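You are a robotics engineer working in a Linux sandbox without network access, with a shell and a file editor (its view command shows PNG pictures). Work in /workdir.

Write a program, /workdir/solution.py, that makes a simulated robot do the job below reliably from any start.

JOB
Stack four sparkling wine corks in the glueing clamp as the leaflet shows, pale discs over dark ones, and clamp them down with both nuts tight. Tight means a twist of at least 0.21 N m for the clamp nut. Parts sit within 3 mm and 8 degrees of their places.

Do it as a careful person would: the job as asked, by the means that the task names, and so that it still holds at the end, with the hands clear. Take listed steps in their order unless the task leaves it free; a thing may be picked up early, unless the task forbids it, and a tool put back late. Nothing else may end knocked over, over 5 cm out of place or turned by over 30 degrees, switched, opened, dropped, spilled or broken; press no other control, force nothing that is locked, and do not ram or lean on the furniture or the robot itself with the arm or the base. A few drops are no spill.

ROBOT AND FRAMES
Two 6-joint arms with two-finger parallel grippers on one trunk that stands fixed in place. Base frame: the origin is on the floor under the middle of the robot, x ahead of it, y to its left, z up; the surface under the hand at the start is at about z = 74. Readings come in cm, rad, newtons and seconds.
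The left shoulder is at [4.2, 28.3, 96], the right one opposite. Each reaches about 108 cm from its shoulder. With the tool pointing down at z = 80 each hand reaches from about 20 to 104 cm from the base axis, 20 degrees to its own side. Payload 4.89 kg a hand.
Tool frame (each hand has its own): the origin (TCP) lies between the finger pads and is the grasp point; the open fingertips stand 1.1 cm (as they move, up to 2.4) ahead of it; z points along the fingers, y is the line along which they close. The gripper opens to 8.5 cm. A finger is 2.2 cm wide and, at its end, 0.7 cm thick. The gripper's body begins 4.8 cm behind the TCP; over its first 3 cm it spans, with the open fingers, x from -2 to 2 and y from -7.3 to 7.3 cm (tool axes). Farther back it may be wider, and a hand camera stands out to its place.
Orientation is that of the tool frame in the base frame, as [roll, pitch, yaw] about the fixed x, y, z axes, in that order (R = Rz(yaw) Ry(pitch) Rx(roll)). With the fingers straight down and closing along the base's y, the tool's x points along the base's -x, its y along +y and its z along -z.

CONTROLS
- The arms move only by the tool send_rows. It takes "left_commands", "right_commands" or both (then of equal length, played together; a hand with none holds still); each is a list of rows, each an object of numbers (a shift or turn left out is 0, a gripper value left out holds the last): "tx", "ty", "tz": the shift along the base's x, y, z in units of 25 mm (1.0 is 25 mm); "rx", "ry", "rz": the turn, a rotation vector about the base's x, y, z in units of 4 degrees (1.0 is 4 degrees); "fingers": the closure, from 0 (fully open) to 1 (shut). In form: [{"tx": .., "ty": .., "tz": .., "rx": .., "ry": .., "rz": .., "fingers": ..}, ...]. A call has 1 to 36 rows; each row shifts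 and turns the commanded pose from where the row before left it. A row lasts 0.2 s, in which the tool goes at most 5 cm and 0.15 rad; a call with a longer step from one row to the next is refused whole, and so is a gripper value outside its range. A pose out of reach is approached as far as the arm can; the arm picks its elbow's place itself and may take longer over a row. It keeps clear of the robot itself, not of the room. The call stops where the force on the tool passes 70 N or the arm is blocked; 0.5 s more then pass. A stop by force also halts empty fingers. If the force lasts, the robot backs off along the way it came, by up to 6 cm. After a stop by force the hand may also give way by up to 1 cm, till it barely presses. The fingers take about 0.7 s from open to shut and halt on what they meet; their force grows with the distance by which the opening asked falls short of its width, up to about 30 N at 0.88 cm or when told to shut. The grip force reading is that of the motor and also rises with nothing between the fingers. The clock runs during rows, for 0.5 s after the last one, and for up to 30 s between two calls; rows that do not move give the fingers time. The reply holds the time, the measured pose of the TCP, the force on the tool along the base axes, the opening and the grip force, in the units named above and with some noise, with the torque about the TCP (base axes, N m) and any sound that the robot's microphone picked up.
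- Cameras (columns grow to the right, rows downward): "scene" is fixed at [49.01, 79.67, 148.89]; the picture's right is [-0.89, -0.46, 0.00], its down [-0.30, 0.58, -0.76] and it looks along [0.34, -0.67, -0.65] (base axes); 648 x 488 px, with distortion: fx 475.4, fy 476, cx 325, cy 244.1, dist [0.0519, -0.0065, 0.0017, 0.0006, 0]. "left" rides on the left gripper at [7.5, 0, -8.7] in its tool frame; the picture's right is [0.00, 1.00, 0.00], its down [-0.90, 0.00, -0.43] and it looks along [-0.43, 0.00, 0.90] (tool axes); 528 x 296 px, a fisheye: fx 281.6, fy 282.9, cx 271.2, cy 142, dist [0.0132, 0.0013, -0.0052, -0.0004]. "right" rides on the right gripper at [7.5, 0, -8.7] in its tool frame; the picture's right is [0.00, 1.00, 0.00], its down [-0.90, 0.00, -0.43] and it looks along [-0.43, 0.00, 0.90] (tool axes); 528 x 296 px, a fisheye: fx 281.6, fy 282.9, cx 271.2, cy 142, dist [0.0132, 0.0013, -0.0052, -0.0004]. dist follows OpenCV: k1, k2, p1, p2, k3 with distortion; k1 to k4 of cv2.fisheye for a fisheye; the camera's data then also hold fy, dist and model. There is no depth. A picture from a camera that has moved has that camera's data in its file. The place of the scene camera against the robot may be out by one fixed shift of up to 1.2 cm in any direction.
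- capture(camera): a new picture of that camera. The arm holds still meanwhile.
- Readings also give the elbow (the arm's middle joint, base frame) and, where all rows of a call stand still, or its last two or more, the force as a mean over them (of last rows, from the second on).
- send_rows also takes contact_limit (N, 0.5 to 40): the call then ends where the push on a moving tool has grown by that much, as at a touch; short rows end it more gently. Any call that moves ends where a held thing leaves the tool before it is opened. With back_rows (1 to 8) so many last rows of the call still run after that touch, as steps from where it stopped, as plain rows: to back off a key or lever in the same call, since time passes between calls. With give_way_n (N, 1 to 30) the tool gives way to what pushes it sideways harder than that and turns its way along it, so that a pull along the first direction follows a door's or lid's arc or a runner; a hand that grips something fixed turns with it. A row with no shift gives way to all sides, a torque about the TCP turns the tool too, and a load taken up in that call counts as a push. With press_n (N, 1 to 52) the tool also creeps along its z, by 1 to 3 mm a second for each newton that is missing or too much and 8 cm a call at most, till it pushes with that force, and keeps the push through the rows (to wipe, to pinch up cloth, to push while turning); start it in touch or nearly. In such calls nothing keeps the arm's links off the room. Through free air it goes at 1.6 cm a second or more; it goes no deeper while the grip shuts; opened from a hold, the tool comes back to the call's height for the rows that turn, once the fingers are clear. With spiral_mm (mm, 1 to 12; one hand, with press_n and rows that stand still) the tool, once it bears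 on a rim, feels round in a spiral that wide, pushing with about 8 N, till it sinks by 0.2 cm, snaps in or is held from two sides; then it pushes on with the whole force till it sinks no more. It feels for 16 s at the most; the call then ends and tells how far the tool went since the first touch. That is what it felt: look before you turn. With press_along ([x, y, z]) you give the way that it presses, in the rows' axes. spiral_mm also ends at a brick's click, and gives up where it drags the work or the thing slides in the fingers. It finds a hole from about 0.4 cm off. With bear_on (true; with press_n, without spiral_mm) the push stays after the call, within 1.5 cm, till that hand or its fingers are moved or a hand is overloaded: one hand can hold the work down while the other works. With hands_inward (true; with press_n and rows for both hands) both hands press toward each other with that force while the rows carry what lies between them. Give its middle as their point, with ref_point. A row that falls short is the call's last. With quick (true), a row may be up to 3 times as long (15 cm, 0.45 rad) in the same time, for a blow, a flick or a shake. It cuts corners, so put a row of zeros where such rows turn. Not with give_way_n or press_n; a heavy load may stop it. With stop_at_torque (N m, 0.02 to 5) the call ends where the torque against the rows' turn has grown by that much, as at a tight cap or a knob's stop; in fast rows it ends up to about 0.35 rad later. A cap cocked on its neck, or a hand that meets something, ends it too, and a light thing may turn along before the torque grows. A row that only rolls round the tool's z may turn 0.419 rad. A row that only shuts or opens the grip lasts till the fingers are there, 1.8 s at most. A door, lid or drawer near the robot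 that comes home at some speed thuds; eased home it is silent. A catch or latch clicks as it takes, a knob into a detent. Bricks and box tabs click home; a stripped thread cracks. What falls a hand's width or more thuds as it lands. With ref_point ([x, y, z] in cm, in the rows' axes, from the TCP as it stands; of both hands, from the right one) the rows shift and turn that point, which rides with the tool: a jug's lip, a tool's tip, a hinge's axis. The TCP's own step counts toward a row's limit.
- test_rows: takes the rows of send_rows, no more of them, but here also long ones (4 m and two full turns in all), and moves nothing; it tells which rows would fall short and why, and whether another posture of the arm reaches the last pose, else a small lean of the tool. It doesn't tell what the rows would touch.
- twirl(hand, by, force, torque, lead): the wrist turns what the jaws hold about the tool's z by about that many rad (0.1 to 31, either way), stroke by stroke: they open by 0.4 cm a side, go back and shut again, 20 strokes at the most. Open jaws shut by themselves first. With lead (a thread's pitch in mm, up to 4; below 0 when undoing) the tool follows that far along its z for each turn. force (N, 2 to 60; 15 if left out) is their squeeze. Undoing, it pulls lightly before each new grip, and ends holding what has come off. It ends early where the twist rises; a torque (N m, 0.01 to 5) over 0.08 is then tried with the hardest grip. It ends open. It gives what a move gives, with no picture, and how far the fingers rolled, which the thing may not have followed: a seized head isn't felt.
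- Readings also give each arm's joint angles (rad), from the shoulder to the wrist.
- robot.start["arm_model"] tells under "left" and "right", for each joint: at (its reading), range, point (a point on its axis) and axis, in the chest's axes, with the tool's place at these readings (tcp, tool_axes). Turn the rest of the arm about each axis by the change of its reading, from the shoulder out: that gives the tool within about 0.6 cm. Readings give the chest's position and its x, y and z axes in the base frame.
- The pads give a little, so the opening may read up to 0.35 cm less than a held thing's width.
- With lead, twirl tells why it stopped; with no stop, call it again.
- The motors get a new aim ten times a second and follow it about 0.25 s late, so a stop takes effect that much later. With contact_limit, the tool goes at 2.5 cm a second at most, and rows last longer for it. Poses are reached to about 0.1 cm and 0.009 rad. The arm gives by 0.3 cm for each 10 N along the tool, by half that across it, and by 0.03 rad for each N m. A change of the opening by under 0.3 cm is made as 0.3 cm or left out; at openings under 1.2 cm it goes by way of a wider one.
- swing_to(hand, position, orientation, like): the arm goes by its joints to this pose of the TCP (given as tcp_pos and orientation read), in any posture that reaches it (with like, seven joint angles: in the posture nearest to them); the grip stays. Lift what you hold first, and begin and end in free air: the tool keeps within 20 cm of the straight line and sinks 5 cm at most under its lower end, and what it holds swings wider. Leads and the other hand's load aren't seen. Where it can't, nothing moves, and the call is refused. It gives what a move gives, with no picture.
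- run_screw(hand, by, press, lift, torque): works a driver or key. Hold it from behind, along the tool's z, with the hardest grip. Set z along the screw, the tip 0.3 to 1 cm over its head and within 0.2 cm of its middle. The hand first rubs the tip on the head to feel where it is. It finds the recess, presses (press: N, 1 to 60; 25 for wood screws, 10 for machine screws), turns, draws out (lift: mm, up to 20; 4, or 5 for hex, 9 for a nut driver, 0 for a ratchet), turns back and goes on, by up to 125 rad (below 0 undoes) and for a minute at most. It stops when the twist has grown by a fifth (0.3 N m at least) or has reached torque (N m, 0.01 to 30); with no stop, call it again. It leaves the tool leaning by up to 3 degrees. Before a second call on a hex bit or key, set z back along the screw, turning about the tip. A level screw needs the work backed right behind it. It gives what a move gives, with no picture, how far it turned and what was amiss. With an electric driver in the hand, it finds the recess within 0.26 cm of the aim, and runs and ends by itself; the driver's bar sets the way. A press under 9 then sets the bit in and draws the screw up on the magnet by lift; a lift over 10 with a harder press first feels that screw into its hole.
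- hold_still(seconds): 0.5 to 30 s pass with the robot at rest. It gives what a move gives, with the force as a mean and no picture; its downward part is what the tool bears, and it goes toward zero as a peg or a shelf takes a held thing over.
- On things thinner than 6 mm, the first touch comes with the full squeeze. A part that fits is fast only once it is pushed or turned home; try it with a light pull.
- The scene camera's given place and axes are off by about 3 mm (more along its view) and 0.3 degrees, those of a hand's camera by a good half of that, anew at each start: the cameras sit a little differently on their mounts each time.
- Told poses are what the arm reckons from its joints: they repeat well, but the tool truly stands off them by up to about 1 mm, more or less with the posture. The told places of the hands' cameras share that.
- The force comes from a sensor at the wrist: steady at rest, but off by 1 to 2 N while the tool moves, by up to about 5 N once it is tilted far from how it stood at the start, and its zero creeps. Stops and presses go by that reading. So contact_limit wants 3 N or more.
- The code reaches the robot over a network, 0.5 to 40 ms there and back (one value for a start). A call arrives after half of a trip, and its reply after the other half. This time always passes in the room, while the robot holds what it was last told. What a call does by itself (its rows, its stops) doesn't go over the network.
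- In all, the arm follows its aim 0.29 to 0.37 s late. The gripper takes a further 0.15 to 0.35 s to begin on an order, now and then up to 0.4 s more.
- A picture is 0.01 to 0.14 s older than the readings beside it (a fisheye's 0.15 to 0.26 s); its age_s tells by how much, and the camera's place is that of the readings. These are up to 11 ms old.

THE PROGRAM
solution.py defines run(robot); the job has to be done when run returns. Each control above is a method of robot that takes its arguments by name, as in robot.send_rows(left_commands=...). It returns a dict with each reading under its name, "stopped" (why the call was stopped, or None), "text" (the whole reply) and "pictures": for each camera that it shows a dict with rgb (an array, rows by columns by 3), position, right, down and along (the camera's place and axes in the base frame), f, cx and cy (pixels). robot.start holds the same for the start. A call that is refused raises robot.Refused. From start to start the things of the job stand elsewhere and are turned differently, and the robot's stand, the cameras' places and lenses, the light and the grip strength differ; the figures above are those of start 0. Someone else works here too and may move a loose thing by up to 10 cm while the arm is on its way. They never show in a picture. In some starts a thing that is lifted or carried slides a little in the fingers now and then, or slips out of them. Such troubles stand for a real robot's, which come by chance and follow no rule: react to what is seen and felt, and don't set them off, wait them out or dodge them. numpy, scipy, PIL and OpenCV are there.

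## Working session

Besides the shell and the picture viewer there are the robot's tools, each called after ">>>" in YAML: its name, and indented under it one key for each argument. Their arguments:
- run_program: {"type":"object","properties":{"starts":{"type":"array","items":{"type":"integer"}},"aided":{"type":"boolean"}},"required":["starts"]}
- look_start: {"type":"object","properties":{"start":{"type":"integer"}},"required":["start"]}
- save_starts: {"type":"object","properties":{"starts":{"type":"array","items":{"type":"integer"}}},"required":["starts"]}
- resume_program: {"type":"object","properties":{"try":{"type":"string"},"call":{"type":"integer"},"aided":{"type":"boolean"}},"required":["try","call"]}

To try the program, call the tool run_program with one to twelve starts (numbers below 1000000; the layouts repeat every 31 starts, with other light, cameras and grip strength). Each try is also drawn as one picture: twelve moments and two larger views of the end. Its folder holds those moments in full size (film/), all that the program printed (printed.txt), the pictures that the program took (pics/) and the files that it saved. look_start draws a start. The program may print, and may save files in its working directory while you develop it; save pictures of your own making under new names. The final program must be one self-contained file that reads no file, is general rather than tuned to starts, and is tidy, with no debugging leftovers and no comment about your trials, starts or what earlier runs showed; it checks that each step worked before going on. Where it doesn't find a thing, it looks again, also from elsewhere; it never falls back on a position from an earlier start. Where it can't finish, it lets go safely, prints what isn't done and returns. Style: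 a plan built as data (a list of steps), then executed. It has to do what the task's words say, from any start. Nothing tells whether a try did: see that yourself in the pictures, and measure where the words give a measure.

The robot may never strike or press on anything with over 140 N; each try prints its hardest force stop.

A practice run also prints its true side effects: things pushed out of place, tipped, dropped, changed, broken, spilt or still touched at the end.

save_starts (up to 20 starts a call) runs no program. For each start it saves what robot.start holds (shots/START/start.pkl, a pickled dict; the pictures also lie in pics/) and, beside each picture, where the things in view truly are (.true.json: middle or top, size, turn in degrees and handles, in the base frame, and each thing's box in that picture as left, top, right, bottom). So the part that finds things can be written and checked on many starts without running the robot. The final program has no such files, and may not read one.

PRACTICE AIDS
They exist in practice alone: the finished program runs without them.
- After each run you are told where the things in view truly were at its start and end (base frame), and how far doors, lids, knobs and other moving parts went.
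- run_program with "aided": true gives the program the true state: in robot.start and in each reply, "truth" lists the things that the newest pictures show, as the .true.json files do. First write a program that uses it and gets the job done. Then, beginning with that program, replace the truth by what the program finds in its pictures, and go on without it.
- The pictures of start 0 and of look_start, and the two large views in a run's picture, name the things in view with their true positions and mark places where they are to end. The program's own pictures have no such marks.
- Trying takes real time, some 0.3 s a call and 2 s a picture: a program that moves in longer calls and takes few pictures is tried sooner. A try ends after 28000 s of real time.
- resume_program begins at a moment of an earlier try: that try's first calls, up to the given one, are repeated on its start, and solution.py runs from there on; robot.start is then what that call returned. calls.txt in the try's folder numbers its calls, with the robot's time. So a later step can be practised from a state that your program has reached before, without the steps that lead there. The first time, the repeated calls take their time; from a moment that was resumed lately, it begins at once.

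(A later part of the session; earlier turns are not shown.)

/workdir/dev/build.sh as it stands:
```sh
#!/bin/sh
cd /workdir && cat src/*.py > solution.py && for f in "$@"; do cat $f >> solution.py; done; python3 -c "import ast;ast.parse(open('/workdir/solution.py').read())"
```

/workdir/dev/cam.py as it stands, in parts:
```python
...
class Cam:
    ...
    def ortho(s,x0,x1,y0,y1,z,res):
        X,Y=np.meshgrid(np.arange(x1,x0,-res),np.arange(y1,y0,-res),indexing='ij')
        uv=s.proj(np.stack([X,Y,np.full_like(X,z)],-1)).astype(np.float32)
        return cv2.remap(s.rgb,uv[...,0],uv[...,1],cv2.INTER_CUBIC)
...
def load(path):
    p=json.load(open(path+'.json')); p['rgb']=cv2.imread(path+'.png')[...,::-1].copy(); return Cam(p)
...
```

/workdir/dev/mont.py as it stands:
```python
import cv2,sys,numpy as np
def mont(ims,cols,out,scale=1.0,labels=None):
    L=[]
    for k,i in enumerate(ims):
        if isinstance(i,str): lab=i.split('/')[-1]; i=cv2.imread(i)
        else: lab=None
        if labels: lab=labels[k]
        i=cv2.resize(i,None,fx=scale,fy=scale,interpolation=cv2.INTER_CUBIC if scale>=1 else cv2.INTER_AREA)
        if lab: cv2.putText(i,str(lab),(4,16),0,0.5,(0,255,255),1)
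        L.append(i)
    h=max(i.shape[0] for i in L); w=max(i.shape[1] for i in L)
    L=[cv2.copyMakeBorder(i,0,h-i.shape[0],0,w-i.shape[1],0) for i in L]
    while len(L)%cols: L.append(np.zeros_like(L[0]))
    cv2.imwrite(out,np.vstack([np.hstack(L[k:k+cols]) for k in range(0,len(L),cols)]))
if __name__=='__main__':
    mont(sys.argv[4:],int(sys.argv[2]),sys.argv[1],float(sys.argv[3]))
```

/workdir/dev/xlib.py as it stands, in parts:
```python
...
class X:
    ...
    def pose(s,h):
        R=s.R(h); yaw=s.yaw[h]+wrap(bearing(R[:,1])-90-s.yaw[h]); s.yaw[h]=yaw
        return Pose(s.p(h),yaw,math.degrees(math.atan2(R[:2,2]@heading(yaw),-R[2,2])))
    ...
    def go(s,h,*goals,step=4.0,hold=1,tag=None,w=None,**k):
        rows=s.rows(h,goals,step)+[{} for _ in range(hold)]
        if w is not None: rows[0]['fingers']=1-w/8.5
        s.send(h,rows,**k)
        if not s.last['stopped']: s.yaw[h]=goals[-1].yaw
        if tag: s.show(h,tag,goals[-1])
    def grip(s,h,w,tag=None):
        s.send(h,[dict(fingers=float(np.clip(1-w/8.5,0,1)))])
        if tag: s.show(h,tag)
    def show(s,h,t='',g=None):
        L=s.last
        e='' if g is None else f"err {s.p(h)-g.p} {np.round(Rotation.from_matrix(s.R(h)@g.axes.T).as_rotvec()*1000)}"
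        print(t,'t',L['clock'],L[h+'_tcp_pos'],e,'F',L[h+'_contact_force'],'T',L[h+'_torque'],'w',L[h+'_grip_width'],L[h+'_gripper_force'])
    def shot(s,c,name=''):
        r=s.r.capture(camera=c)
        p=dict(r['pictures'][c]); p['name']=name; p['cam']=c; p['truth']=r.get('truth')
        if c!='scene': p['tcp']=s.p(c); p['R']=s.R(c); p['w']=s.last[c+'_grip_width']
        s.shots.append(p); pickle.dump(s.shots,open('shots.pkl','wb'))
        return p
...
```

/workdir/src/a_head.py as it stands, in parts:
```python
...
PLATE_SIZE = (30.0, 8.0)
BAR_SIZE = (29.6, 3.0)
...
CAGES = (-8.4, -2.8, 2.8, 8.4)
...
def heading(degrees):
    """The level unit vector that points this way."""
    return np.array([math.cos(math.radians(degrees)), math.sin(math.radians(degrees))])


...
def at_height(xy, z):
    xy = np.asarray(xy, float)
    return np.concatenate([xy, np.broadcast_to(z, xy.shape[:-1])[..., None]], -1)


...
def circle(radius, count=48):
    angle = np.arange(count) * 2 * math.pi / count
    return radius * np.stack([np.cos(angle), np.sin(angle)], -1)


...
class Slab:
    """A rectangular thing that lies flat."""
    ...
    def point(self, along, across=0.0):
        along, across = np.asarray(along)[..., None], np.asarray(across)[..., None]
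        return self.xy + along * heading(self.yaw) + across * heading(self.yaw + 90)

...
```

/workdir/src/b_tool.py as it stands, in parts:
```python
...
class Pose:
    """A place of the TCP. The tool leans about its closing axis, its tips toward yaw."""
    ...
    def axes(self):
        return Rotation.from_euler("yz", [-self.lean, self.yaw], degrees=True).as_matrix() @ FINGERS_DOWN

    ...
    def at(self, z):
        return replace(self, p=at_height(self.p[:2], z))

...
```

View /workdir/tmp/a.png

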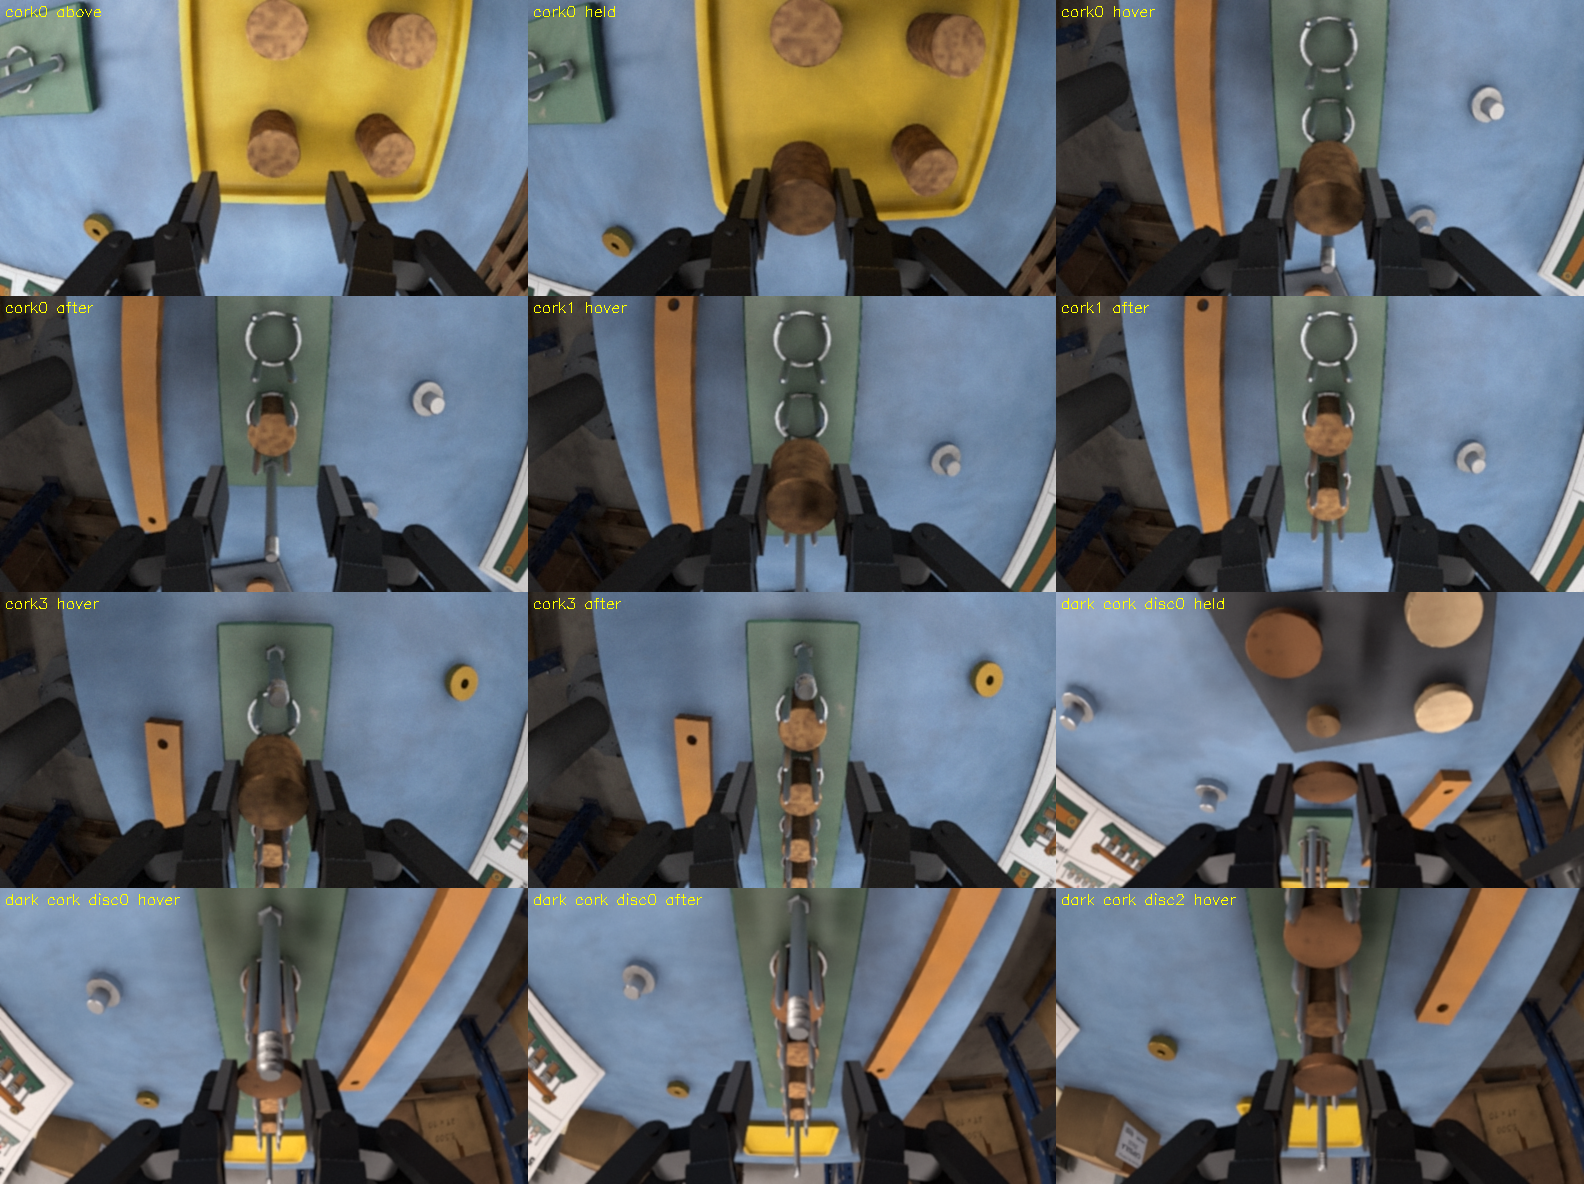

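```bash
cd /workdir
sed -n '46,56p' runs/007_start0/calls.txt | tr '\n' ';'
cat > tmp/e2.py <<'E'
def run(robot):
    x=X(robot); plate=Slab(np.array([77.8,15.3]),89,PLATE_SIZE)
    T=2.33
    def P(xy,tip,yaw,lean=0): return Pose(at_height(xy,tip)-T*Pose(np.zeros(3),yaw,lean).axes[:,2],yaw,lean)
    def carry(h,xy,tip,yaw,lean,xy2,tip2,yaw2,tag,w0=5.0,hover=None,drop=0.0):
        x.go(h,x.pose(h).at(92),P(xy,tip+7,yaw,lean).at(92),P(xy,tip+5,yaw,lean),w=w0,hold=2)
        x.go(h,P(xy,tip,yaw,lean),step=2)
        x.grip(h,0,tag+' grip')
        x.go(h,P(xy,tip+3,yaw,lean),hold=2); x.shot(h,tag+' held')
        x.go(h,P(xy,88,yaw,lean),P(xy2,88,yaw2,lean),P(xy2,hover,yaw2,lean),hold=2); x.shot(h,tag+' hover')
        for k in range(4):
            x.go(h,P(xy2,tip2+drop,yaw2,lean),step=.5,contact_limit=6,tag=tag+' set')
            if not x.last['stopped']: break
        x.grip(h,x.last[h+'_grip_width']+1.2)
        x.go(h,P(xy2,85,yaw2,lean),hold=2); x.shot(h,tag+' after')
    x.go('left',x.pose('left').at(95),Pose(np.array([55,40,98.]),0))
    dark=[(80.2,-29.9),(78.8,-24.5),(77.4,-19.1),(75.9,-13.7)]; pale=[(74,-31.6),(72.6,-26.2),(71.2,-20.7),(69.8,-15.3)]
    for kind,L,top in(('dark',dark,79.0),('pale',pale,79.6)):
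        for i,c in enumerate(L):
            carry('right',c,75.9,plate.yaw,(0,8,18,25)[i],plate.point(CAGES[i]),top+.1,plate.yaw,f'{kind}{i}',w0=4.2,hover=82.4,drop=0.1)
    carry('right',(78.5,-43.7),75.3,-91,30,plate.point(CAGES[0]),81.5,-91,'padX',w0=3,hover=84) if 0 else None
    carry('right',(93.6,-15.2),75.3,40,15,(80,-4),75.3,40,'padR',w0=3,hover=77,drop=.05)
    x.go('right',x.pose('right').at(95),Pose(np.array([80,-28,95.]),-70,30))
    x.go('right',P((78.5,-43.7),82,-70,35),w=3); x.go('right',P((78.5,-43.7),75.4,-70,35),step=2,tag='far pad'); x.grip('right',0,'g')
    x.go('right',P((78.5,-43.7),80,-70,35),P((88,-25),80,-70,35),P((88,-25),75.45,-70,35),tag='far pad set'); x.grip('right',3); x.go('right',P((88,-25),82,-70,35)); x.shot('right','staged')
    carry('right',(88,-25),75.3,89,0,plate.point(CAGES[0]),81.5,89,'pad0',w0=3,hover=84,drop=.05)
    carry('right',(86.4,-3.7),75.3,89,8,plate.point(CAGES[1]),81.5,89,'pad1',w0=3,hover=84,drop=.05)
    x.go('right',x.pose('right').at(95),Pose(np.array([55,-26,98.]),0))
    carry('left',(80,-4),75.3,-91,0,plate.point(CAGES[2]),81.5,-91,'pad2',w0=3,hover=84,drop=.05)
    carry('left',(90.5,8.1),75.3,-91,0,plate.point(CAGES[3]),81.5,-91,'pad3',w0=3,hover=84,drop=.05)
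    h='left'; bar=Slab(np.array([67.1,8.5]),-98,BAR_SIZE)
    x.go(h,x.pose(h).at(92),w=5)
    for s in(-12.8,12.8):
        for yaw in(0,-180):
            x.go(h,Pose(at_height(plate.point(s)+heading(-91+yaw)*3,92),-91+yaw+(360 if yaw else 0)),hold=3); x.shot(h,f'stud{s} {yaw}')
            x.go(h,Pose(at_height(bar.point(-s)+heading(-98+yaw)*3,92),-98+yaw+(360 if yaw else 0)),Pose(at_height(bar.point(-s)+heading(-98+yaw)*3,84.5),-98+yaw+(360 if yaw else 0)),hold=3); x.shot(h,f'hole{s} {yaw}'); x.go(h,x.pose(h).at(92))
    x.go(h,P(bar.xy,89,-98),P(bar.xy,80,-98),hold=3,tag='over bar'); x.shot(h,'bar')
E
sh dev/build.sh dev/xlib.py tmp/e2.py
```

```text
46 76.3 s send_rows;47 77.8 s send_rows;48 77.8 s capture;49 81.8 s send_rows;50 86.8 s send_rows;51 86.9 s capture;52 88.3 s send_rows;53 90.1 s send_rows;54 91.4 s send_rows;55 91.4 s capture;56 94.6 s send_rows;
```

>>> resume_program:
  try: "007_start0"
  call: 48
  aided: true

```text
start 0: the program ran to its end; ended at 377 s after 188 calls; force stops 0; side effects: none; picture: runs/008_start0/film.png
truly, at the start (base frame, cm): clamp base middle [77.8, 15.3, 79.5], turned 89.0 degrees; cork body middle [84.0, 43.1, 76.2], turned -91.0 degrees; dark cork disc middle [75.9, -13.7, 76.1], turned -75.0 degrees; pale cork disc middle [69.8, -15.3, 76.1], turned -75.0 degrees; press pad middle [93.6, -15.2, 75.2], turned 124.0 degrees; cork body middle [84.2, 50.3, 76.2], turned -91.0 degrees; dark cork disc middle [77.4, -19.1, 76.1], turned -75.0 degrees; pale cork disc middle [71.2, -20.7, 76.1], turned -75.0 degrees; press pad middle [78.5, -43.7, 75.2], turned -112.0 degrees; cork body middle [77.2, 43.3, 76.2], turned -91.0 degrees; dark cork disc middle [78.8, -24.5, 76.1], turned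 -75.0 degrees; pale cork disc middle [72.6, -26.2, 76.1], turned -75.0 degrees; press pad middle [90.5, 8.1, 75.2], turned 135.0 degrees; cork body middle [77.4, 50.5, 76.2], turned -91.0 degrees; dark cork disc middle [80.2, -29.9, 76.1], turned -75.0 degrees; pale cork disc middle [74.0, -31.6, 76.1], turned -75.0 degrees
truly, at the end (base frame, cm): clamp base middle [77.8, 15.3, 79.5], turned 89.0 degrees; cork body middle [77.6, 6.9, 77.2], turned 179.0 degrees; dark cork disc middle [78.0, 23.7, 79.3], turned -75.0 degrees; pale cork disc middle [78.0, 23.7, 79.9], turned -74.0 degrees; press pad middle [77.9, 18.0, 81.4], turned 125.0 degrees; cork body middle [77.7, 12.4, 77.2], turned 178.0 degrees; dark cork disc middle [77.8, 18.1, 79.3], turned -75.0 degrees; pale cork disc middle [77.8, 18.1, 79.9], turned -74.0 degrees; press pad middle [77.7, 6.7, 81.8], turned -103.0 degrees; cork body middle [77.9, 18.1, 77.2], turned 177.0 degrees; dark cork disc middle [77.7, 12.4, 79.3], turned -74.0 degrees; pale cork disc middle [77.8, 12.5, 79.9], turned -74.0 degrees; press pad middle [81.4, 21.7, 76.6], turned 160.0 degrees; cork body middle [78.0, 23.7, 77.2], turned 179.0 degrees; dark cork disc middle [77.6, 6.9, 79.3], turned -74.0 degrees; pale cork disc middle [77.6, 6.9, 79.9], turned -75.0 degrees
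  3.] F [0.4, -0.4, -1.3] T [0.06, 0.05, 0.03] w 1.51 30.3
   STOP stopped in row 3 (right hand): the force on the tool changed by as much as was asked; the commanded pose now lies on the row's line, as far along as the tool got
pad0 set t 271.6 [77.67, 7.01, 84.41] err [0.02 0.11 0.53] [-4. -4.  3.] F [0.1, -0.6, -0.3] T [0.1, 0.01, 0.01] w 1.51 29.9
   STOP stopped in row 3 (right hand): the force on the tool changed by as much as was asked; the commanded pose now lies on the row's line, as far along as the tool got
pad0 set t 272.8 [77.67, 7.05, 84.36] err [0.02 0.15 0.48] [-4. -4.  3.] F [0.3, -0.3, 0.3] T [0.05, 0.06, 0.01] w 1.51 29.7
pad1 grip t 281.0 [86.38, -3.98, 77.59]  F [0.2, -1.2, 0.0] T [0.19, 0.04, 0.02] w 1.51 29.8
pad1 set t 286.9 [77.74, 12.17, 83.89] err [-0.01 -0.01  0.03] [1. 0. 2.] F [-0.1, -0.3, -0.7] T [0.05, 0.0, 0.03] w 1.51 30.4
pad2 grip t 300.5 [79.99, -4.01, 77.67]  F [1.1, 0.2, 0.4] T [-0.05, 0.14, 0.01] w 1.51 30.2
pad2 set t 306.7 [77.86, 18.08, 83.86] err [ 0.01 -0.02 -0.02] [-4. -2. -5.] F [0.5, 0.3, 0.3] T [-0.01, 0.0, 0.0] w 1.51 29.7
pad3 grip t 315.3 [90.56, 8.04, 77.75]  F [0.4, -0.4, 0.1] T [0.04, 0.04, 0.0] w 1.51 29.7
   STOP stopped in row 7 (left hand): the force on the tool changed by as much as was asked; the commanded pose now lies on the row's line, as far along as the tool got
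pad3 set t 326.4 [80.15, 21.15, 84.75] err [ 2.2  -2.55  0.87] [ 3. -1. -3.] F [-0.8, 0.2, 0.1] T [-0.05, -0.11, 0.01] w 1.51 30.5
   STOP stopped in row 3 (left hand): the force on the tool changed by as much as was asked; the commanded pose now lies on the row's line, as far along as the tool got
pad3 set t 327.5 [80.06, 21.25, 84.65] err [ 2.11 -2.45  0.77] [ 3. -2. -3.] F [-0.1, -0.5, -0.3] T [0.05, -0.01, 0.01] w 1.51 29.9
   STOP stopped in row 3 (left hand): the force on the tool changed by as much as was asked; the commanded pose now lies on the row's line, as far along as the tool got
pad3 set t 328.6 [80.0, 21.39, 84.65] err [ 2.05 -2.31  0.77] [ 1. -6. -3.] F [0.4, -0.8, 0.2] T [0.1, 0.06, 0.0] w 1.51 29.7
   STOP stopped in row 3 (left hand): the force on the tool changed by as much as was asked; the commanded pose now lies on the row's line, as far along as the tool got
pad3 set t 329.6 [79.93, 21.44, 84.64] err [ 1.98 -2.26  0.76] [-0. -4. -3.] F [0.1, -0.7, -0.3] T [0.08, 0.0, 0.01] w 1.51 29.8
over bar t 376.7 [67.12, 8.44, 82.34] err [ 0.02 -0.06  0.01] [-0. -1. -0.] F [0.5, -0.4, 0.6] T [0.04, 0.07, 0.01] w 5.0 0.1
```

```bash
cd /workdir && grep -v "^   STOP stopped in row .* force on" runs/008_start0/printed.txt | cut -c1-170 | head -40; python3 - <<'E'
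import pickle,sys,numpy as np
sys.path.insert(0,'dev')
from mont import mont
S=pickle.load(open('runs/008_start0/shots.pkl','rb'))
N=[s['name'] for s in S]
sel=[N.index(n) for n in ['dark1 hover','dark1 after','pale1 hover','pale1 after','staged','pad0 held','pad0 hover','pad0 after','pad2 hover','pad2 after','pad3 hover','pad3 after','stud-12.8 0','hole-12.8 0','bar']]
mont([S[i]['rgb'][...,::-1] for i in sel],3,'tmp/a.png',1.0,[S[i]['name'] for i in sel])
print([t for t in S[N.index('staged')]['truth'] if 'pad' in t['name']])
E
```

```text
dark0 grip t 89.3 [80.12, -29.89, 78.21]  F [0.7, 0.2, 0.3] T [-0.05, 0.1, 0.01] w 3.04 30.2
dark0 set t 96.8 [77.63, 6.93, 81.48] err [-0.02  0.03 -0.05] [7. 1. 2.] F [0.6, -0.2, 0.6] T [0.02, 0.07, 0.02] w 3.04 29.7
dark1 grip t 106.0 [78.77, -24.79, 78.24]  F [-0.5, -0.1, 0.4] T [0.02, -0.07, 0.01] w 3.04 29.5
dark1 set t 113.6 [77.77, 12.2, 81.57] err [0.02 0.02 0.06] [5. 0. 2.] F [0.1, -0.7, 0.0] T [0.1, 0.02, 0.02] w 3.04 30.2
dark2 grip t 122.3 [77.41, -19.81, 78.15]  F [1.4, -0.5, 0.5] T [0.07, 0.19, 0.09] w 3.04 29.9
dark2 set t 129.9 [77.81, 17.37, 81.45] err [-0.03 -0.01  0.03] [-1. -0.  0.] F [1.0, -0.5, 0.4] T [0.02, 0.1, 0.06] w 3.04 30.2
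dark3 grip t 139.6 [75.9, -14.73, 78.0]  F [1.4, -0.8, 0.6] T [0.12, 0.19, 0.12] w 3.04 30.1
dark3 set t 147.2 [77.99, 22.64, 81.31] err [ 0.06 -0.07 -0.  ] [-2. -0. -4.] F [2.6, -2.9, 1.5] T [0.04, 0.13, 0.07] w 3.04 29.3
pale0 grip t 158.2 [73.99, -31.6, 78.25]  F [0.0, 0.3, -0.4] T [-0.05, 0.0, 0.02] w 3.04 29.8
pale0 set t 165.2 [77.64, 6.87, 83.05] err [-0.01 -0.03  0.92] [-0. -2. -2.] F [-0.1, -0.1, -0.8] T [0.0, 0.01, 0.01] w 3.04 29.7
pale0 set t 166.5 [77.66, 6.87, 82.48] err [ 0.01 -0.03  0.35] [-0. -2. -2.] F [-0.2, -0.9, -0.5] T [0.05, 0.05, 0.01] w 3.04 29.6
pale0 set t 167.5 [77.66, 6.86, 82.08] err [ 0.01 -0.04 -0.05] [-0. -2. -2.] F [0.0, -0.1, 0.0] T [0.0, 0.0, 0.02] w 3.04 29.8
pale1 grip t 177.3 [72.55, -26.53, 78.2]  F [0.8, 0.4, 0.7] T [-0.07, 0.11, 0.05] w 3.04 30.6
pale1 set t 184.6 [77.74, 12.14, 82.07] err [-0.01 -0.04 -0.04] [-2. -0.  5.] F [0.1, -0.7, 0.4] T [0.08, 0.0, 0.03] w 3.04 29.8
pale2 grip t 193.8 [71.13, -21.37, 78.11]  F [1.1, -0.6, 0.3] T [0.1, 0.17, 0.08] w 3.04 29.8
pale2 set t 201.1 [77.9, 17.41, 82.66] err [0.06 0.03 0.64] [-0. -3. -1.] F [0.6, -0.6, -0.6] T [0.14, 0.1, 0.06] w 3.04 29.6
pale2 set t 202.3 [77.87, 17.43, 82.14] err [0.03 0.05 0.12] [ 2. -5. -1.] F [3.3, 1.9, 1.6] T [0.15, 0.08, 0.06] w 3.04 29.5
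pale3 grip t 211.7 [69.86, -16.31, 78.0]  F [0.7, -1.0, 0.3] T [0.14, 0.09, 0.08] w 3.04 30.2
pale3 set t 218.8 [77.98, 22.66, 82.8] err [ 0.05 -0.05  0.89] [ 6.  3. -7.] F [2.1, 0.1, 0.6] T [0.07, 0.22, 0.13] w 3.04 29.6
pale3 set t 220.1 [78.01, 22.69, 82.01] err [ 0.08 -0.02  0.1 ] [-3. -3.  2.] F [2.6, -3.2, 0.9] T [0.12, 0.13, 0.09] w 3.04 29.8
padR grip t 229.7 [93.16, -15.57, 77.6]  F [0.3, -0.5, -0.9] T [0.07, 0.01, 0.05] w 1.51 30.3
padR set t 235.8 [79.55, -4.4, 77.61] err [ 0.01 -0.01  0.01] [-0. -2.  5.] F [0.0, 0.0, -1.2] T [0.02, -0.03, 0.04] w 1.51 30.0
far pad t 246.4 [78.04, -42.41, 77.28] err [-0.    0.03 -0.03] [-5.  4. -1.] F [-0.6, 0.4, -1.1] T [-0.16, -0.14, 0.02] w 2.99 0.0
g t 247.8 [78.03, -42.38, 77.38]  F [-0.5, 0.6, 0.8] T [-0.16, -0.17, 0.03] w 1.51 29.9
far pad set t 250.6 [87.59, -23.69, 77.36] err [0.05 0.05 0.  ] [-1. -3.  7.] F [-0.2, 1.2, 1.3] T [-0.18, -0.13, 0.02] w 1.51 29.7
pad0 grip t 262.6 [87.96, -25.02, 77.64]  F [0.3, -0.6, 0.1] T [0.07, 0.05, 0.01] w 1.51 30.1
pad0 set t 269.3 [77.68, 6.94, 84.62] err [0.03 0.04 0.74] [-4. -4.  3.] F [0.3, -0.8, -0.4] T [0.12, 0.02, 0.01] w 1.51 29.7
pad0 set t 270.5 [77.67, 7.0, 84.45] err [0.02 0.1  0.57] [-4. -4.  3.] F [0.4, -0.4, -1.3] T [0.06, 0.05, 0.03] w 1.51 30.3
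pad0 set t 271.6 [77.67, 7.01, 84.41] err [0.02 0.11 0.53] [-4. -4.  3.] F [0.1, -0.6, -0.3] T [0.1, 0.01, 0.01] w 1.51 29.9
pad0 set t 272.8 [77.67, 7.05, 84.36] err [0.02 0.15 0.48] [-4. -4.  3.] F [0.3, -0.3, 0.3] T [0.05, 0.06, 0.01] w 1.51 29.7
pad1 grip t 281.0 [86.38, -3.98, 77.59]  F [0.2, -1.2, 0.0] T [0.19, 0.04, 0.02] w 1.51 29.8
pad1 set t 286.9 [77.74, 12.17, 83.89] err [-0.01 -0.01  0.03] [1. 0. 2.] F [-0.1, -0.3, -0.7] T [0.05, 0.0, 0.03] w 1.51 30.4
pad2 grip t 300.5 [79.99, -4.01, 77.67]  F [1.1, 0.2, 0.4] T [-0.05, 0.14, 0.01] w 1.51 30.2
pad2 set t 306.7 [77.86, 18.08, 83.86] err [ 0.01 -0.02 -0.02] [-4. -2. -5.] F [0.5, 0.3, 0.3] T [-0.01, 0.0, 0.0] w 1.51 29.7
pad3 grip t 315.3 [90.56, 8.04, 77.75]  F [0.4, -0.4, 0.1] T [0.04, 0.04, 0.0] w 1.51 29.7
pad3 set t 326.4 [80.15, 21.15, 84.75] err [ 2.2  -2.55  0.87] [ 3. -1. -3.] F [-0.8, 0.2, 0.1] T [-0.05, -0.11, 0.01] w 1.51 30.5
pad3 set t 327.5 [80.06, 21.25, 84.65] err [ 2.11 -2.45  0.77] [ 3. -2. -3.] F [-0.1, -0.5, -0.3] T [0.05, -0.01, 0.01] w 1.51 29.9
pad3 set t 328.6 [80.0, 21.39, 84.65] err [ 2.05 -2.31  0.77] [ 1. -6. -3.] F [0.4, -0.8, 0.2] T [0.1, 0.06, 0.0] w 1.51 29.7
pad3 set t 329.6 [79.93, 21.44, 84.64] err [ 1.98 -2.26  0.76] [-0. -4. -3.] F [0.1, -0.7, -0.3] T [0.08, 0.0, 0.01] w 1.51 29.8
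over bar t 376.7 [67.12, 8.44, 82.34] err [ 0.02 -0.06  0.01] [-0. -1. -0.] F [0.5, -0.4, 0.6] T [0.04, 0.07, 0.01] w 5.0 0.1
[{'name': 'press pad', 'centre': [80.0, -4.0, 75.2], 'size': [3.0, 3.0, 2.4], 'yaw': 125.0, 'tilt': 0, 'foot_top_z': [74.0, 76.4]}, {'name': 'press pad', 'centre': [88.2, -25.4, 75.2], 'size': [3.0, 3.0, 2.4], 'yaw': -101.0, 'tilt': 0, 'foot_top_z': [74.0, 76.4]}, {'name': 'press pad', 'centre': [90.5, 8.1, 75.2], 'size': [3.0, 3.0, 2.4], 'yaw': 135.0, 'tilt': 0, 'foot_top_z': [74.0, 76.4]}]
```

View /workdir/tmp/a.png

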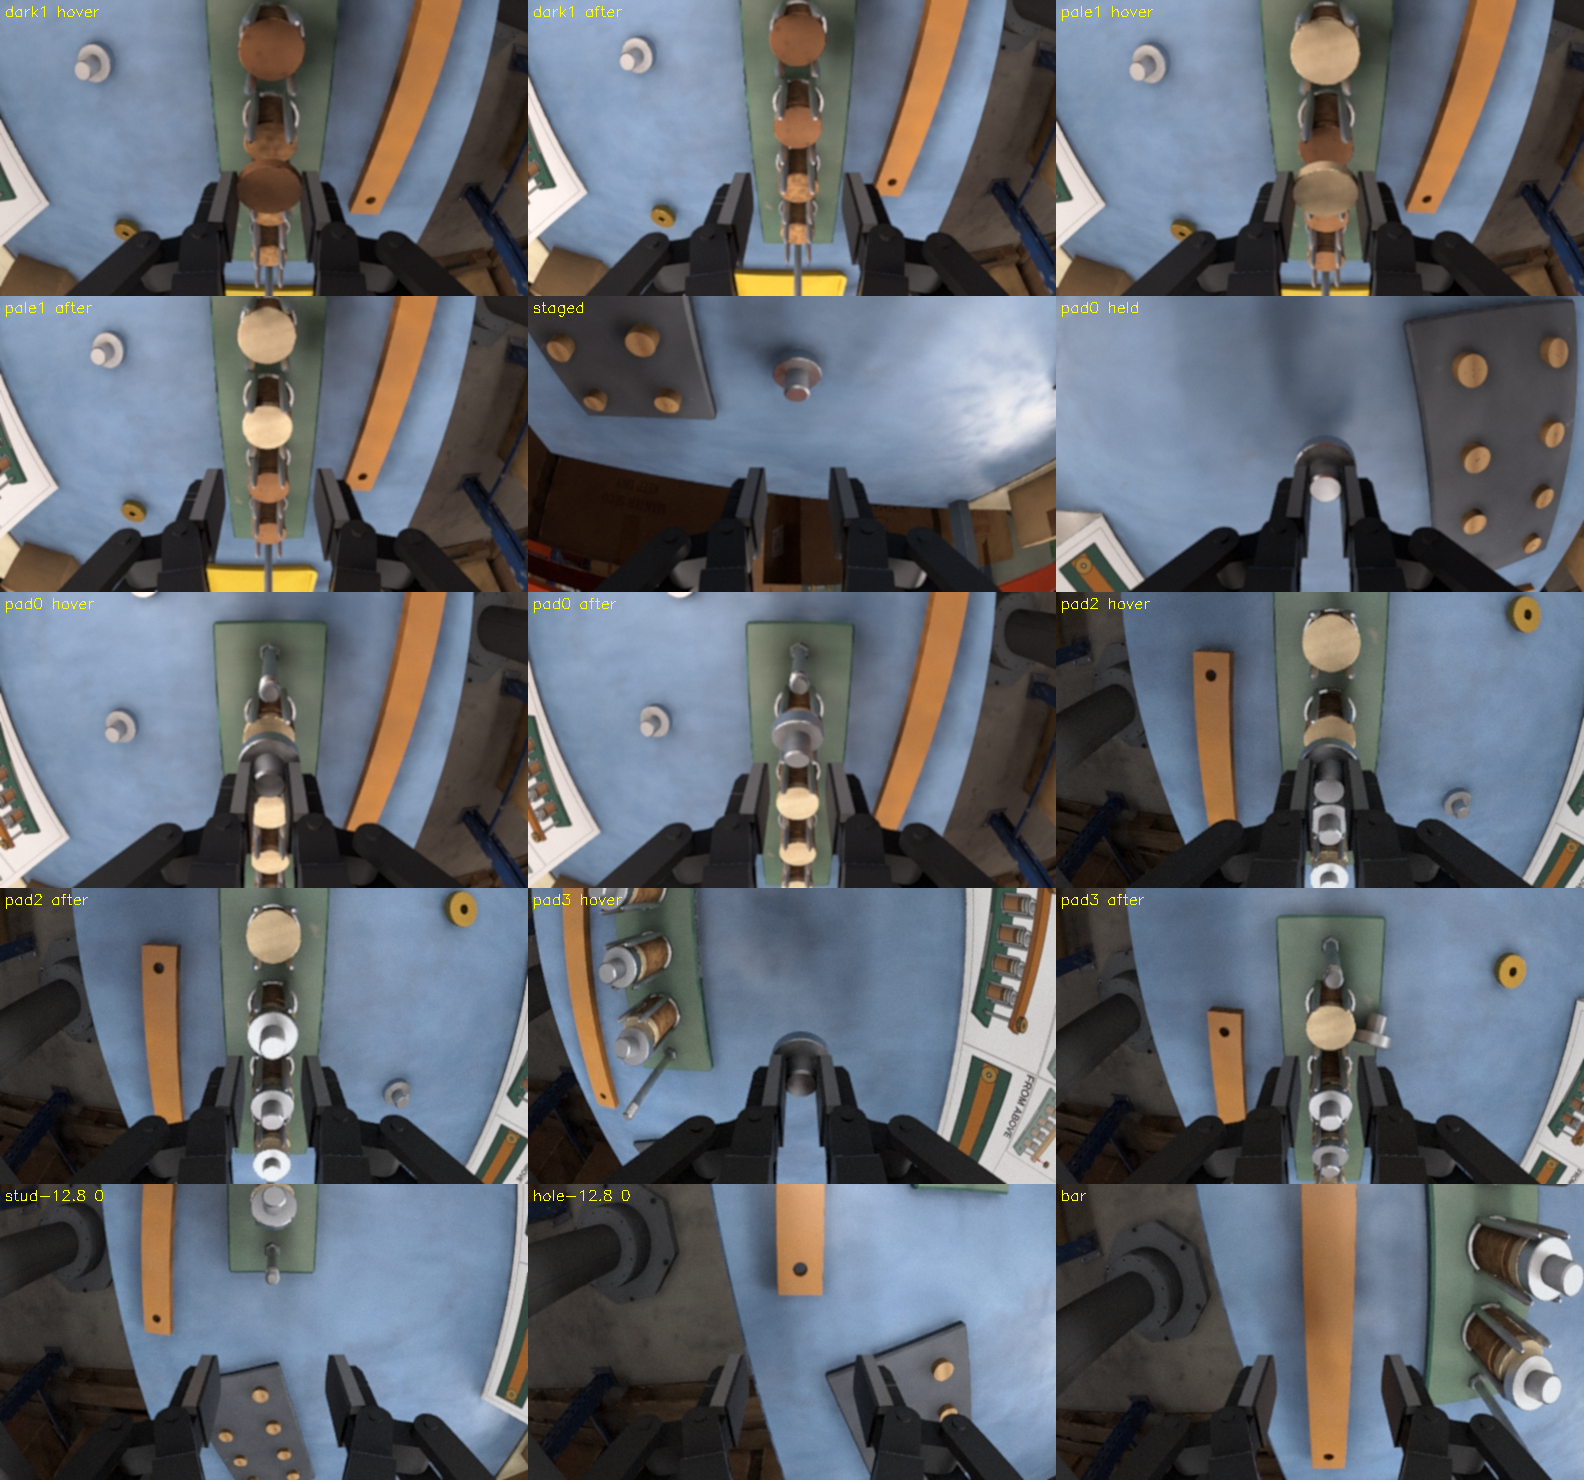

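```bash
cd /workdir && grep -n "STOP" runs/008_start0/printed.txt | grep -v "force on the tool" | cut -c1-250; awk '$2>249 && $2<263' runs/008_start0/calls.txt | tr '\n' ';'; awk '$2>314 && $2<326' runs/008_start0/calls.txt | tr '\n' ';'; ls runs/008_start0; python3 - <<'E'
import pickle,sys,numpy as np
S=pickle.load(open('/workdir/runs/008_start0/shots.pkl','rb'))
for s in S:
    if s['name'].startswith('pad3'): print(s['name'],s['tcp'])
E
```

```text
157 250.6 s send_rows;158 252.1 s send_rows;159 253.3 s send_rows;160 253.3 s capture;161 259.9 s send_rows;162 261.4 s send_rows;163 262.6 s send_rows;200 315.3 s send_rows;201 316.5 s send_rows;202 316.5 s capture;203 317.7 s send_rows;204 317.8 s capture;205 324.4 s send_rows;calls.txt
film
film.png
pics
printed.txt
shots.pkl
solution.py
pad3 held [90.5   8.09 80.59]
pad3 hover [90.27  8.19 89.23]
pad3 after [77.91 23.66 87.26]
```

```bash
cd /workdir && python3 - <<'E'
import pickle,sys,numpy as np,cv2
sys.path.insert(0,'dev')
from mont import mont
from cam import *
S=pickle.load(open('runs/008_start0/shots.pkl','rb'))
ims=[];lab=[]
def hd(a): return np.array([np.cos(np.radians(a)),np.sin(np.radians(a))])
for s in S:
    n=s['name']
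    if n[:4] in('stud','hole'):
        k=float(n[4:].split()[0])
        c,z=((np.array([77.8,15.3])+k*hd(89),85) if n[:4]=='stud' else (np.array([67.1,8.5])-k*hd(-98),75.2))
        im=Cam(s).ortho(c[0]-2,c[0]+2,c[1]-2,c[1]+2,z,.01)[...,::-1].copy()
        cv2.circle(im,(200,200),40 if z==85 else 47,(0,0,255),1)
        ims.append(im);lab.append(f'{n} {c.round(2)}')
mont(ims,4,'tmp/a.png',1.0,lab)
E
```

```text
(no output)
```

View /workdir/tmp/a.png

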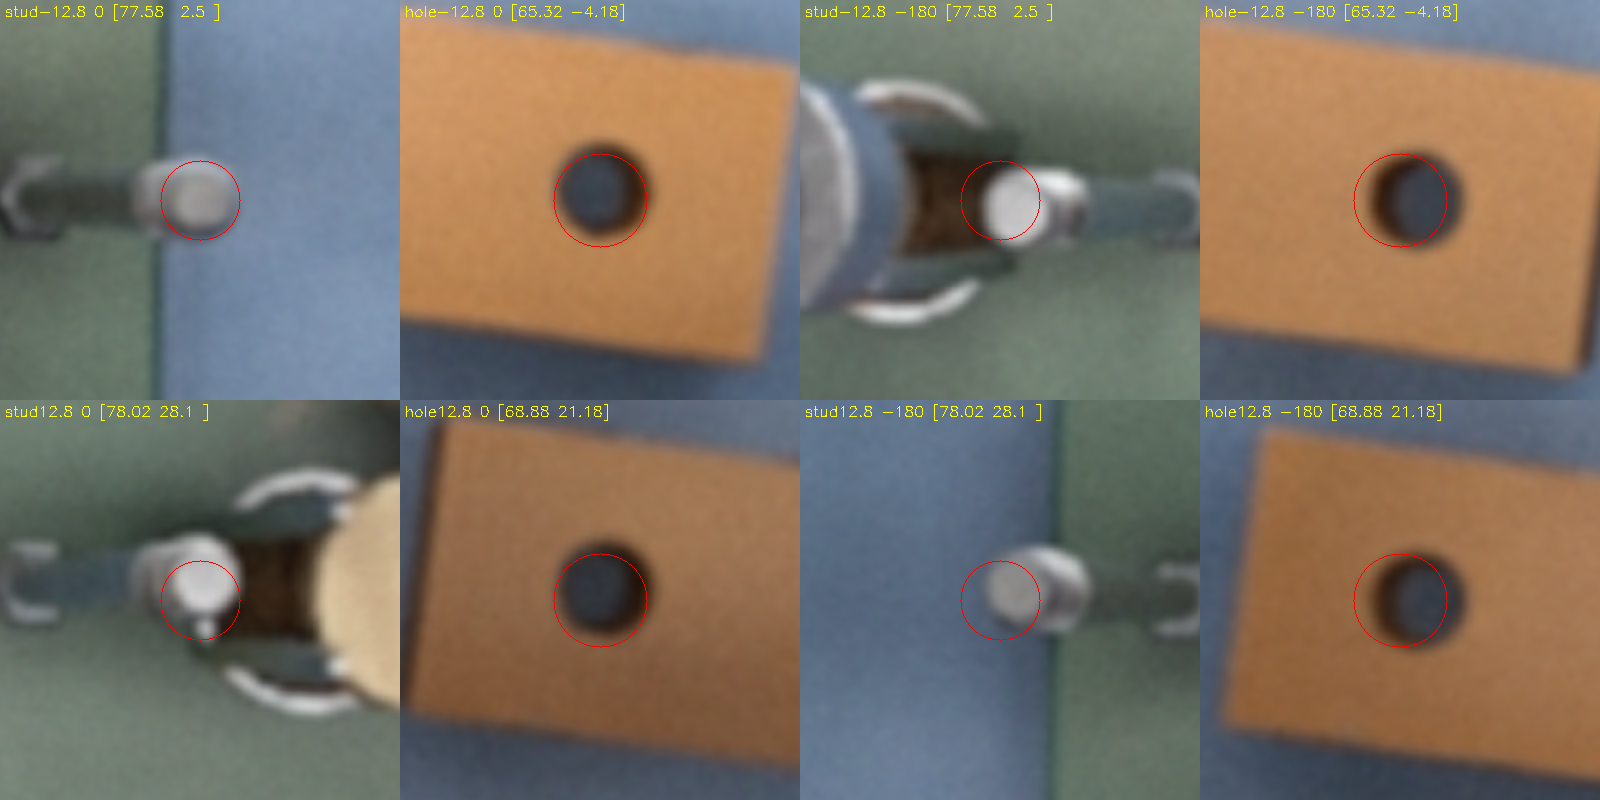

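```bash
cd /workdir
cat > tmp/common.py <<'E'
T=2.33
def P(xy,tip,yaw,lean=0): return Pose(at_height(xy,tip)-T*Pose(np.zeros(3),yaw,lean).axes[:,2],yaw,lean)
plate=Slab(np.array([77.85,15.21]),88.66,PLATE_SIZE)
E
cat > tmp/e3.py <<'E'
def run(robot):
    x=X(robot)
    def carry(h,xy,tip,yaw,lean,xy2,tip2,yaw2,tag,w0=5.0,hover=None,drop=0.0,z=90):
        x.go(h,x.pose(h).at(90),P(xy,tip+7,yaw,lean).at(z),P(xy,tip+5,yaw,lean),w=w0,hold=2)
        x.go(h,P(xy,tip,yaw,lean),step=2)
        x.grip(h,0,tag+' grip')
        x.go(h,P(xy,tip+3,yaw,lean),hold=2); x.shot(h,tag+' held')
        x.go(h,P(xy,85,yaw,lean),P(xy2,85,yaw2,lean),P(xy2,hover,yaw2,lean),hold=2); x.shot(h,tag+' hover')
        for k in range(4):
            x.go(h,P(xy2,tip2+drop,yaw2,lean),step=.5,contact_limit=6,tag=tag+' set')
            if not x.last['stopped']: break
        x.grip(h,x.last[h+'_grip_width']+1.2)
        x.go(h,P(xy2,86,yaw2,lean),hold=2); x.shot(h,tag+' after')
    carry('right',(88.2,-25.4),75.3,89,0,plate.point(CAGES[1]),81.5,89,'pad0',w0=3,hover=84,drop=.05)
    carry('right',(86.4,-3.7),75.3,89,0,plate.point(CAGES[0]),81.5,89,'pad1',w0=3,hover=84,drop=.05)
    x.go('right',x.pose('right').at(95),Pose(np.array([55,-26,98.]),0))
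    carry('left',(80,-4),75.3,-91,0,plate.point(CAGES[2]),81.5,-91,'pad2',w0=3,hover=84,drop=.05)
    carry('left',(90.5,8.1),75.3,-91,0,plate.point(CAGES[3]),81.5,-91,'pad3',w0=3,hover=84,drop=.05,z=88)
    h='left'; bar=Slab(np.array([67.15,8.38]),-98,BAR_SIZE)
    x.go(h,x.pose(h).at(90),P(bar.xy,88,-98),P(bar.xy,78,-98),w=4.5,hold=3,tag='over bar')
    x.go(h,P(bar.xy,74.25,-98),step=1,hold=3,tag='at bar'); x.grip(h,0,'grip')
    x.go(h,P(bar.xy,77,-98),step=1,hold=5,tag='lifted'); x.shot(h,'bar held')
    y=plate.yaw-180
    x.go(h,P(bar.xy,87,-98),P(plate.xy,87,y),hold=3,tag='over'); x.shot(h,'bar over')
    x.go(h,P(plate.xy,85.6,y),step=1,hold=3,tag='hover'); x.shot('scene','bar over')
    for k in range(4):
        x.go(h,P(plate.xy,82.85,y),step=.3,contact_limit=6,tag='set')
        if not x.last['stopped']: break
    x.grip(h,4.2); x.go(h,P(plate.xy,88,y),hold=2); x.shot(h,'bar after')
    nut=np.array([93.8,26.4])
    for yaw in(-90,0):
        x.go(h,P(nut,86,yaw),P(nut,79,yaw),hold=3,w=4.5); x.shot(h,'nut')
        x.go(h,P(nut,74.3,yaw),step=1,hold=2,tag='at nut'); x.grip(h,0,'grip')
        if yaw: x.grip(h,4.5); x.go(h,P(nut,79,yaw))
    x.go(h,P(nut,78,0),hold=4,tag='lifted'); x.shot(h,'nut held')
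    st=plate.point(12.8)
    x.go(h,P(nut,87,0),P(st,87,0),hold=2); x.go(h,P(st,85.9,0),step=1,hold=4,tag='hover'); x.shot(h,'nut hover')
    x.go(h,P(st,84,0),step=.2,contact_limit=5,tag='nut set'); print(x.last['text']); x.shot(h,'nut set')
    for k in range(4):
        x.last=robot.twirl(hand=h,by=12.0,lead=1.25,torque=0.3); print(x.last['text'][:600]); x.show(h,'twirl'); x.shot(h,'twirl')
        print([t for t in x.shots[-1]['truth'] if 'nut' in t['name'] or 'bar' in t['name']])
        if k>=1: break
E
sh dev/build.sh dev/xlib.py tmp/common.py tmp/e3.py
```

```text
(no output)
```

>>> resume_program:
  try: "008_start0"
  call: 160
  aided: true

```text
start 0: the program ran to its end; ended at 458 s after 79 calls; force stops 0; side effects: none; picture: runs/009_start0/film.png
truly, at the start (base frame, cm): clamp base middle [77.8, 15.3, 79.5], turned 89.0 degrees; cork body middle [84.0, 43.1, 76.2], turned -91.0 degrees; dark cork disc middle [75.9, -13.7, 76.1], turned -75.0 degrees; pale cork disc middle [69.8, -15.3, 76.1], turned -75.0 degrees; press pad middle [93.6, -15.2, 75.2], turned 124.0 degrees; cork body middle [84.2, 50.3, 76.2], turned -91.0 degrees; dark cork disc middle [77.4, -19.1, 76.1], turned -75.0 degrees; pale cork disc middle [71.2, -20.7, 76.1], turned -75.0 degrees; press pad middle [78.5, -43.7, 75.2], turned -112.0 degrees; cork body middle [77.2, 43.3, 76.2], turned -91.0 degrees; dark cork disc middle [78.8, -24.5, 76.1], turned -75.0 degrees; pale cork disc middle [72.6, -26.2, 76.1], turned -75.0 degrees; press pad middle [90.5, 8.1, 75.2], turned 135.0 degrees; cork body middle [77.4, 50.5, 76.2], turned -91.0 degrees; dark cork disc middle [80.2, -29.9, 76.1], turned -75.0 degrees; pale cork disc middle [74.0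, -31.6, 76.1], turned -75.0 degrees
truly, at the end (base frame, cm): clamp base middle [77.8, 15.3, 79.5], turned 89.0 degrees; cork body middle [77.6, 6.9, 77.2], turned 179.0 degrees; dark cork disc middle [78.0, 23.7, 79.3], turned -75.0 degrees; pale cork disc middle [78.0, 23.7, 79.9], turned -74.0 degrees; press pad middle [77.9, 18.0, 81.4], turned 125.0 degrees; cork body middle [77.7, 12.4, 77.2], turned 178.0 degrees; dark cork disc middle [77.8, 18.1, 79.3], turned -75.0 degrees; pale cork disc middle [77.8, 18.1, 79.9], turned -74.0 degrees; press pad middle [77.7, 12.4, 81.4], turned -101.0 degrees; cork body middle [77.8, 18.1, 77.2], turned 177.0 degrees; dark cork disc middle [77.7, 12.4, 79.3], turned -74.0 degrees; pale cork disc middle [77.8, 12.5, 79.9], turned -74.0 degrees; press pad middle [78.0, 23.6, 81.4], turned 135.0 degrees; cork body middle [78.0, 23.7, 77.2], turned 179.0 degrees; dark cork disc middle [77.6, 6.9, 79.3], turned -74.0 degrees; pale cork disc middle [77.6, 6.9, 79.9], turned -75.0 degrees
w lies on the row's line, as far along as the tool got
nut set t 362.9 [78.09, 28.06, 87.1] err [-0.06  0.05  0.77] [-0.  0. -1.] F [0.1, 0.8, 0.5] T [-0.02, -0.06, 0.03] w 2.96 29.9
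clock: 362.9
left_tcp_pos: [78.09, 28.06, 87.1]
left_orientation: [3.142, 0.0, 3.141]
left_contact_force: [0.1, 0.8, 0.5]
left_torque: [-0.02, -0.06, 0.03]
left_grip_width: 2.96
left_gripper_force: 29.9
left_joint angles: [0.007, 0.691, 0.0, 1.34, 2.032, 1.571, 0.007]
left_elbow: [33.09, 41.1, 128.72]
right_tcp_pos: [54.99, -26.0, 98.0]
right_orientation: [-3.142, -0.004, -3.14]
right_contact_force: [-0.2, -0.6, -0.8]
right_torque: [0.08, -0.03, 0.02]
right_grip_width: 2.69
right_gripper_force: 0.1
right_joint angles: [0.052, 0.096, 0.0, 1.897, 1.991, 1.571, 0.052]
right_elbow: [10.02, -41.09, 138.3]
left joints allow a turn about the tool's z of: [2.967, -2.967]
chest position: [0.01, -0.01, 95.99]
chest axes: [[1.0, 0.0, 0.0], [0.0, 1.0, 0.0], [0.0, 0.0, 1.0]]
stopped in row 8 (left hand): the force on the tool changed by as much as was asked; the commanded pose now lies on the row's line, as far along as the tool got
clock: 406.1
left_tcp_pos: [78.14, 28.07, 86.83]
left_orientation: [3.137, 0.005, 0.572]
left_contact_force: [0.6, -0.6, 0.3]
left_mean force: [0.4, -0.56, 0.47]
left_torque: [0.07, 0.07, 0.0]
left_grip_width: 4.49
left_gripper_force: 0.0
left_joint angles: [0.005, 0.695, 0.0, 1.34, 2.033, 1.564, -2.564]
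left_elbow: [33.18, 41.21, 128.59]
right_tcp_pos: [54.99, -26.0, 98.0]
right_orientation: [-3.142, -0.004, -3.14]
right_contact_force: [-0.4, -0.6, -0.5]
right_mean force: [-0.21, -0.62, -0.55]
right_torque: [0.09, -0.07, 0.02]
right_grip_width: 2.69
right_gripper_force: 0.0
right_joint angles
twirl t 406.1 [78.14, 28.07, 86.83]  F [0.6, -0.6, 0.3] T [0.07, 0.07, 0.0] w 4.49 0.0
[]
clock: 458.1
left_tcp_pos: [78.14, 28.0, 86.56]
left_orientation: [-3.131, 0.005, 1.134]
left_contact_force: [-0.2, -0.4, 0.2]
left_mean force: [-0.29, -0.11, 0.13]
left_torque: [0.03, -0.04, 0.0]
left_grip_width: 4.49
left_gripper_force: 0.0
left_joint angles: [0.009, 0.703, 0.0, 1.332, 2.023, 1.571, -2.0]
left_elbow: [33.51, 41.11, 128.41]
right_tcp_pos: [54.99, -26.0, 98.0]
right_orientation: [-3.142, -0.004, -3.14]
right_contact_force: [-0.1, -0.5, -0.3]
right_mean force: [-0.35, -0.61, -0.38]
right_torque: [0.08, -0.01, 0.02]
right_grip_width: 2.69
right_gripper_force: 0.1
right_joint ang
twirl t 458.1 [78.14, 28.0, 86.56]  F [-0.2, -0.4, 0.2] T [0.03, -0.04, 0.0] w 4.49 0.0
[]
```

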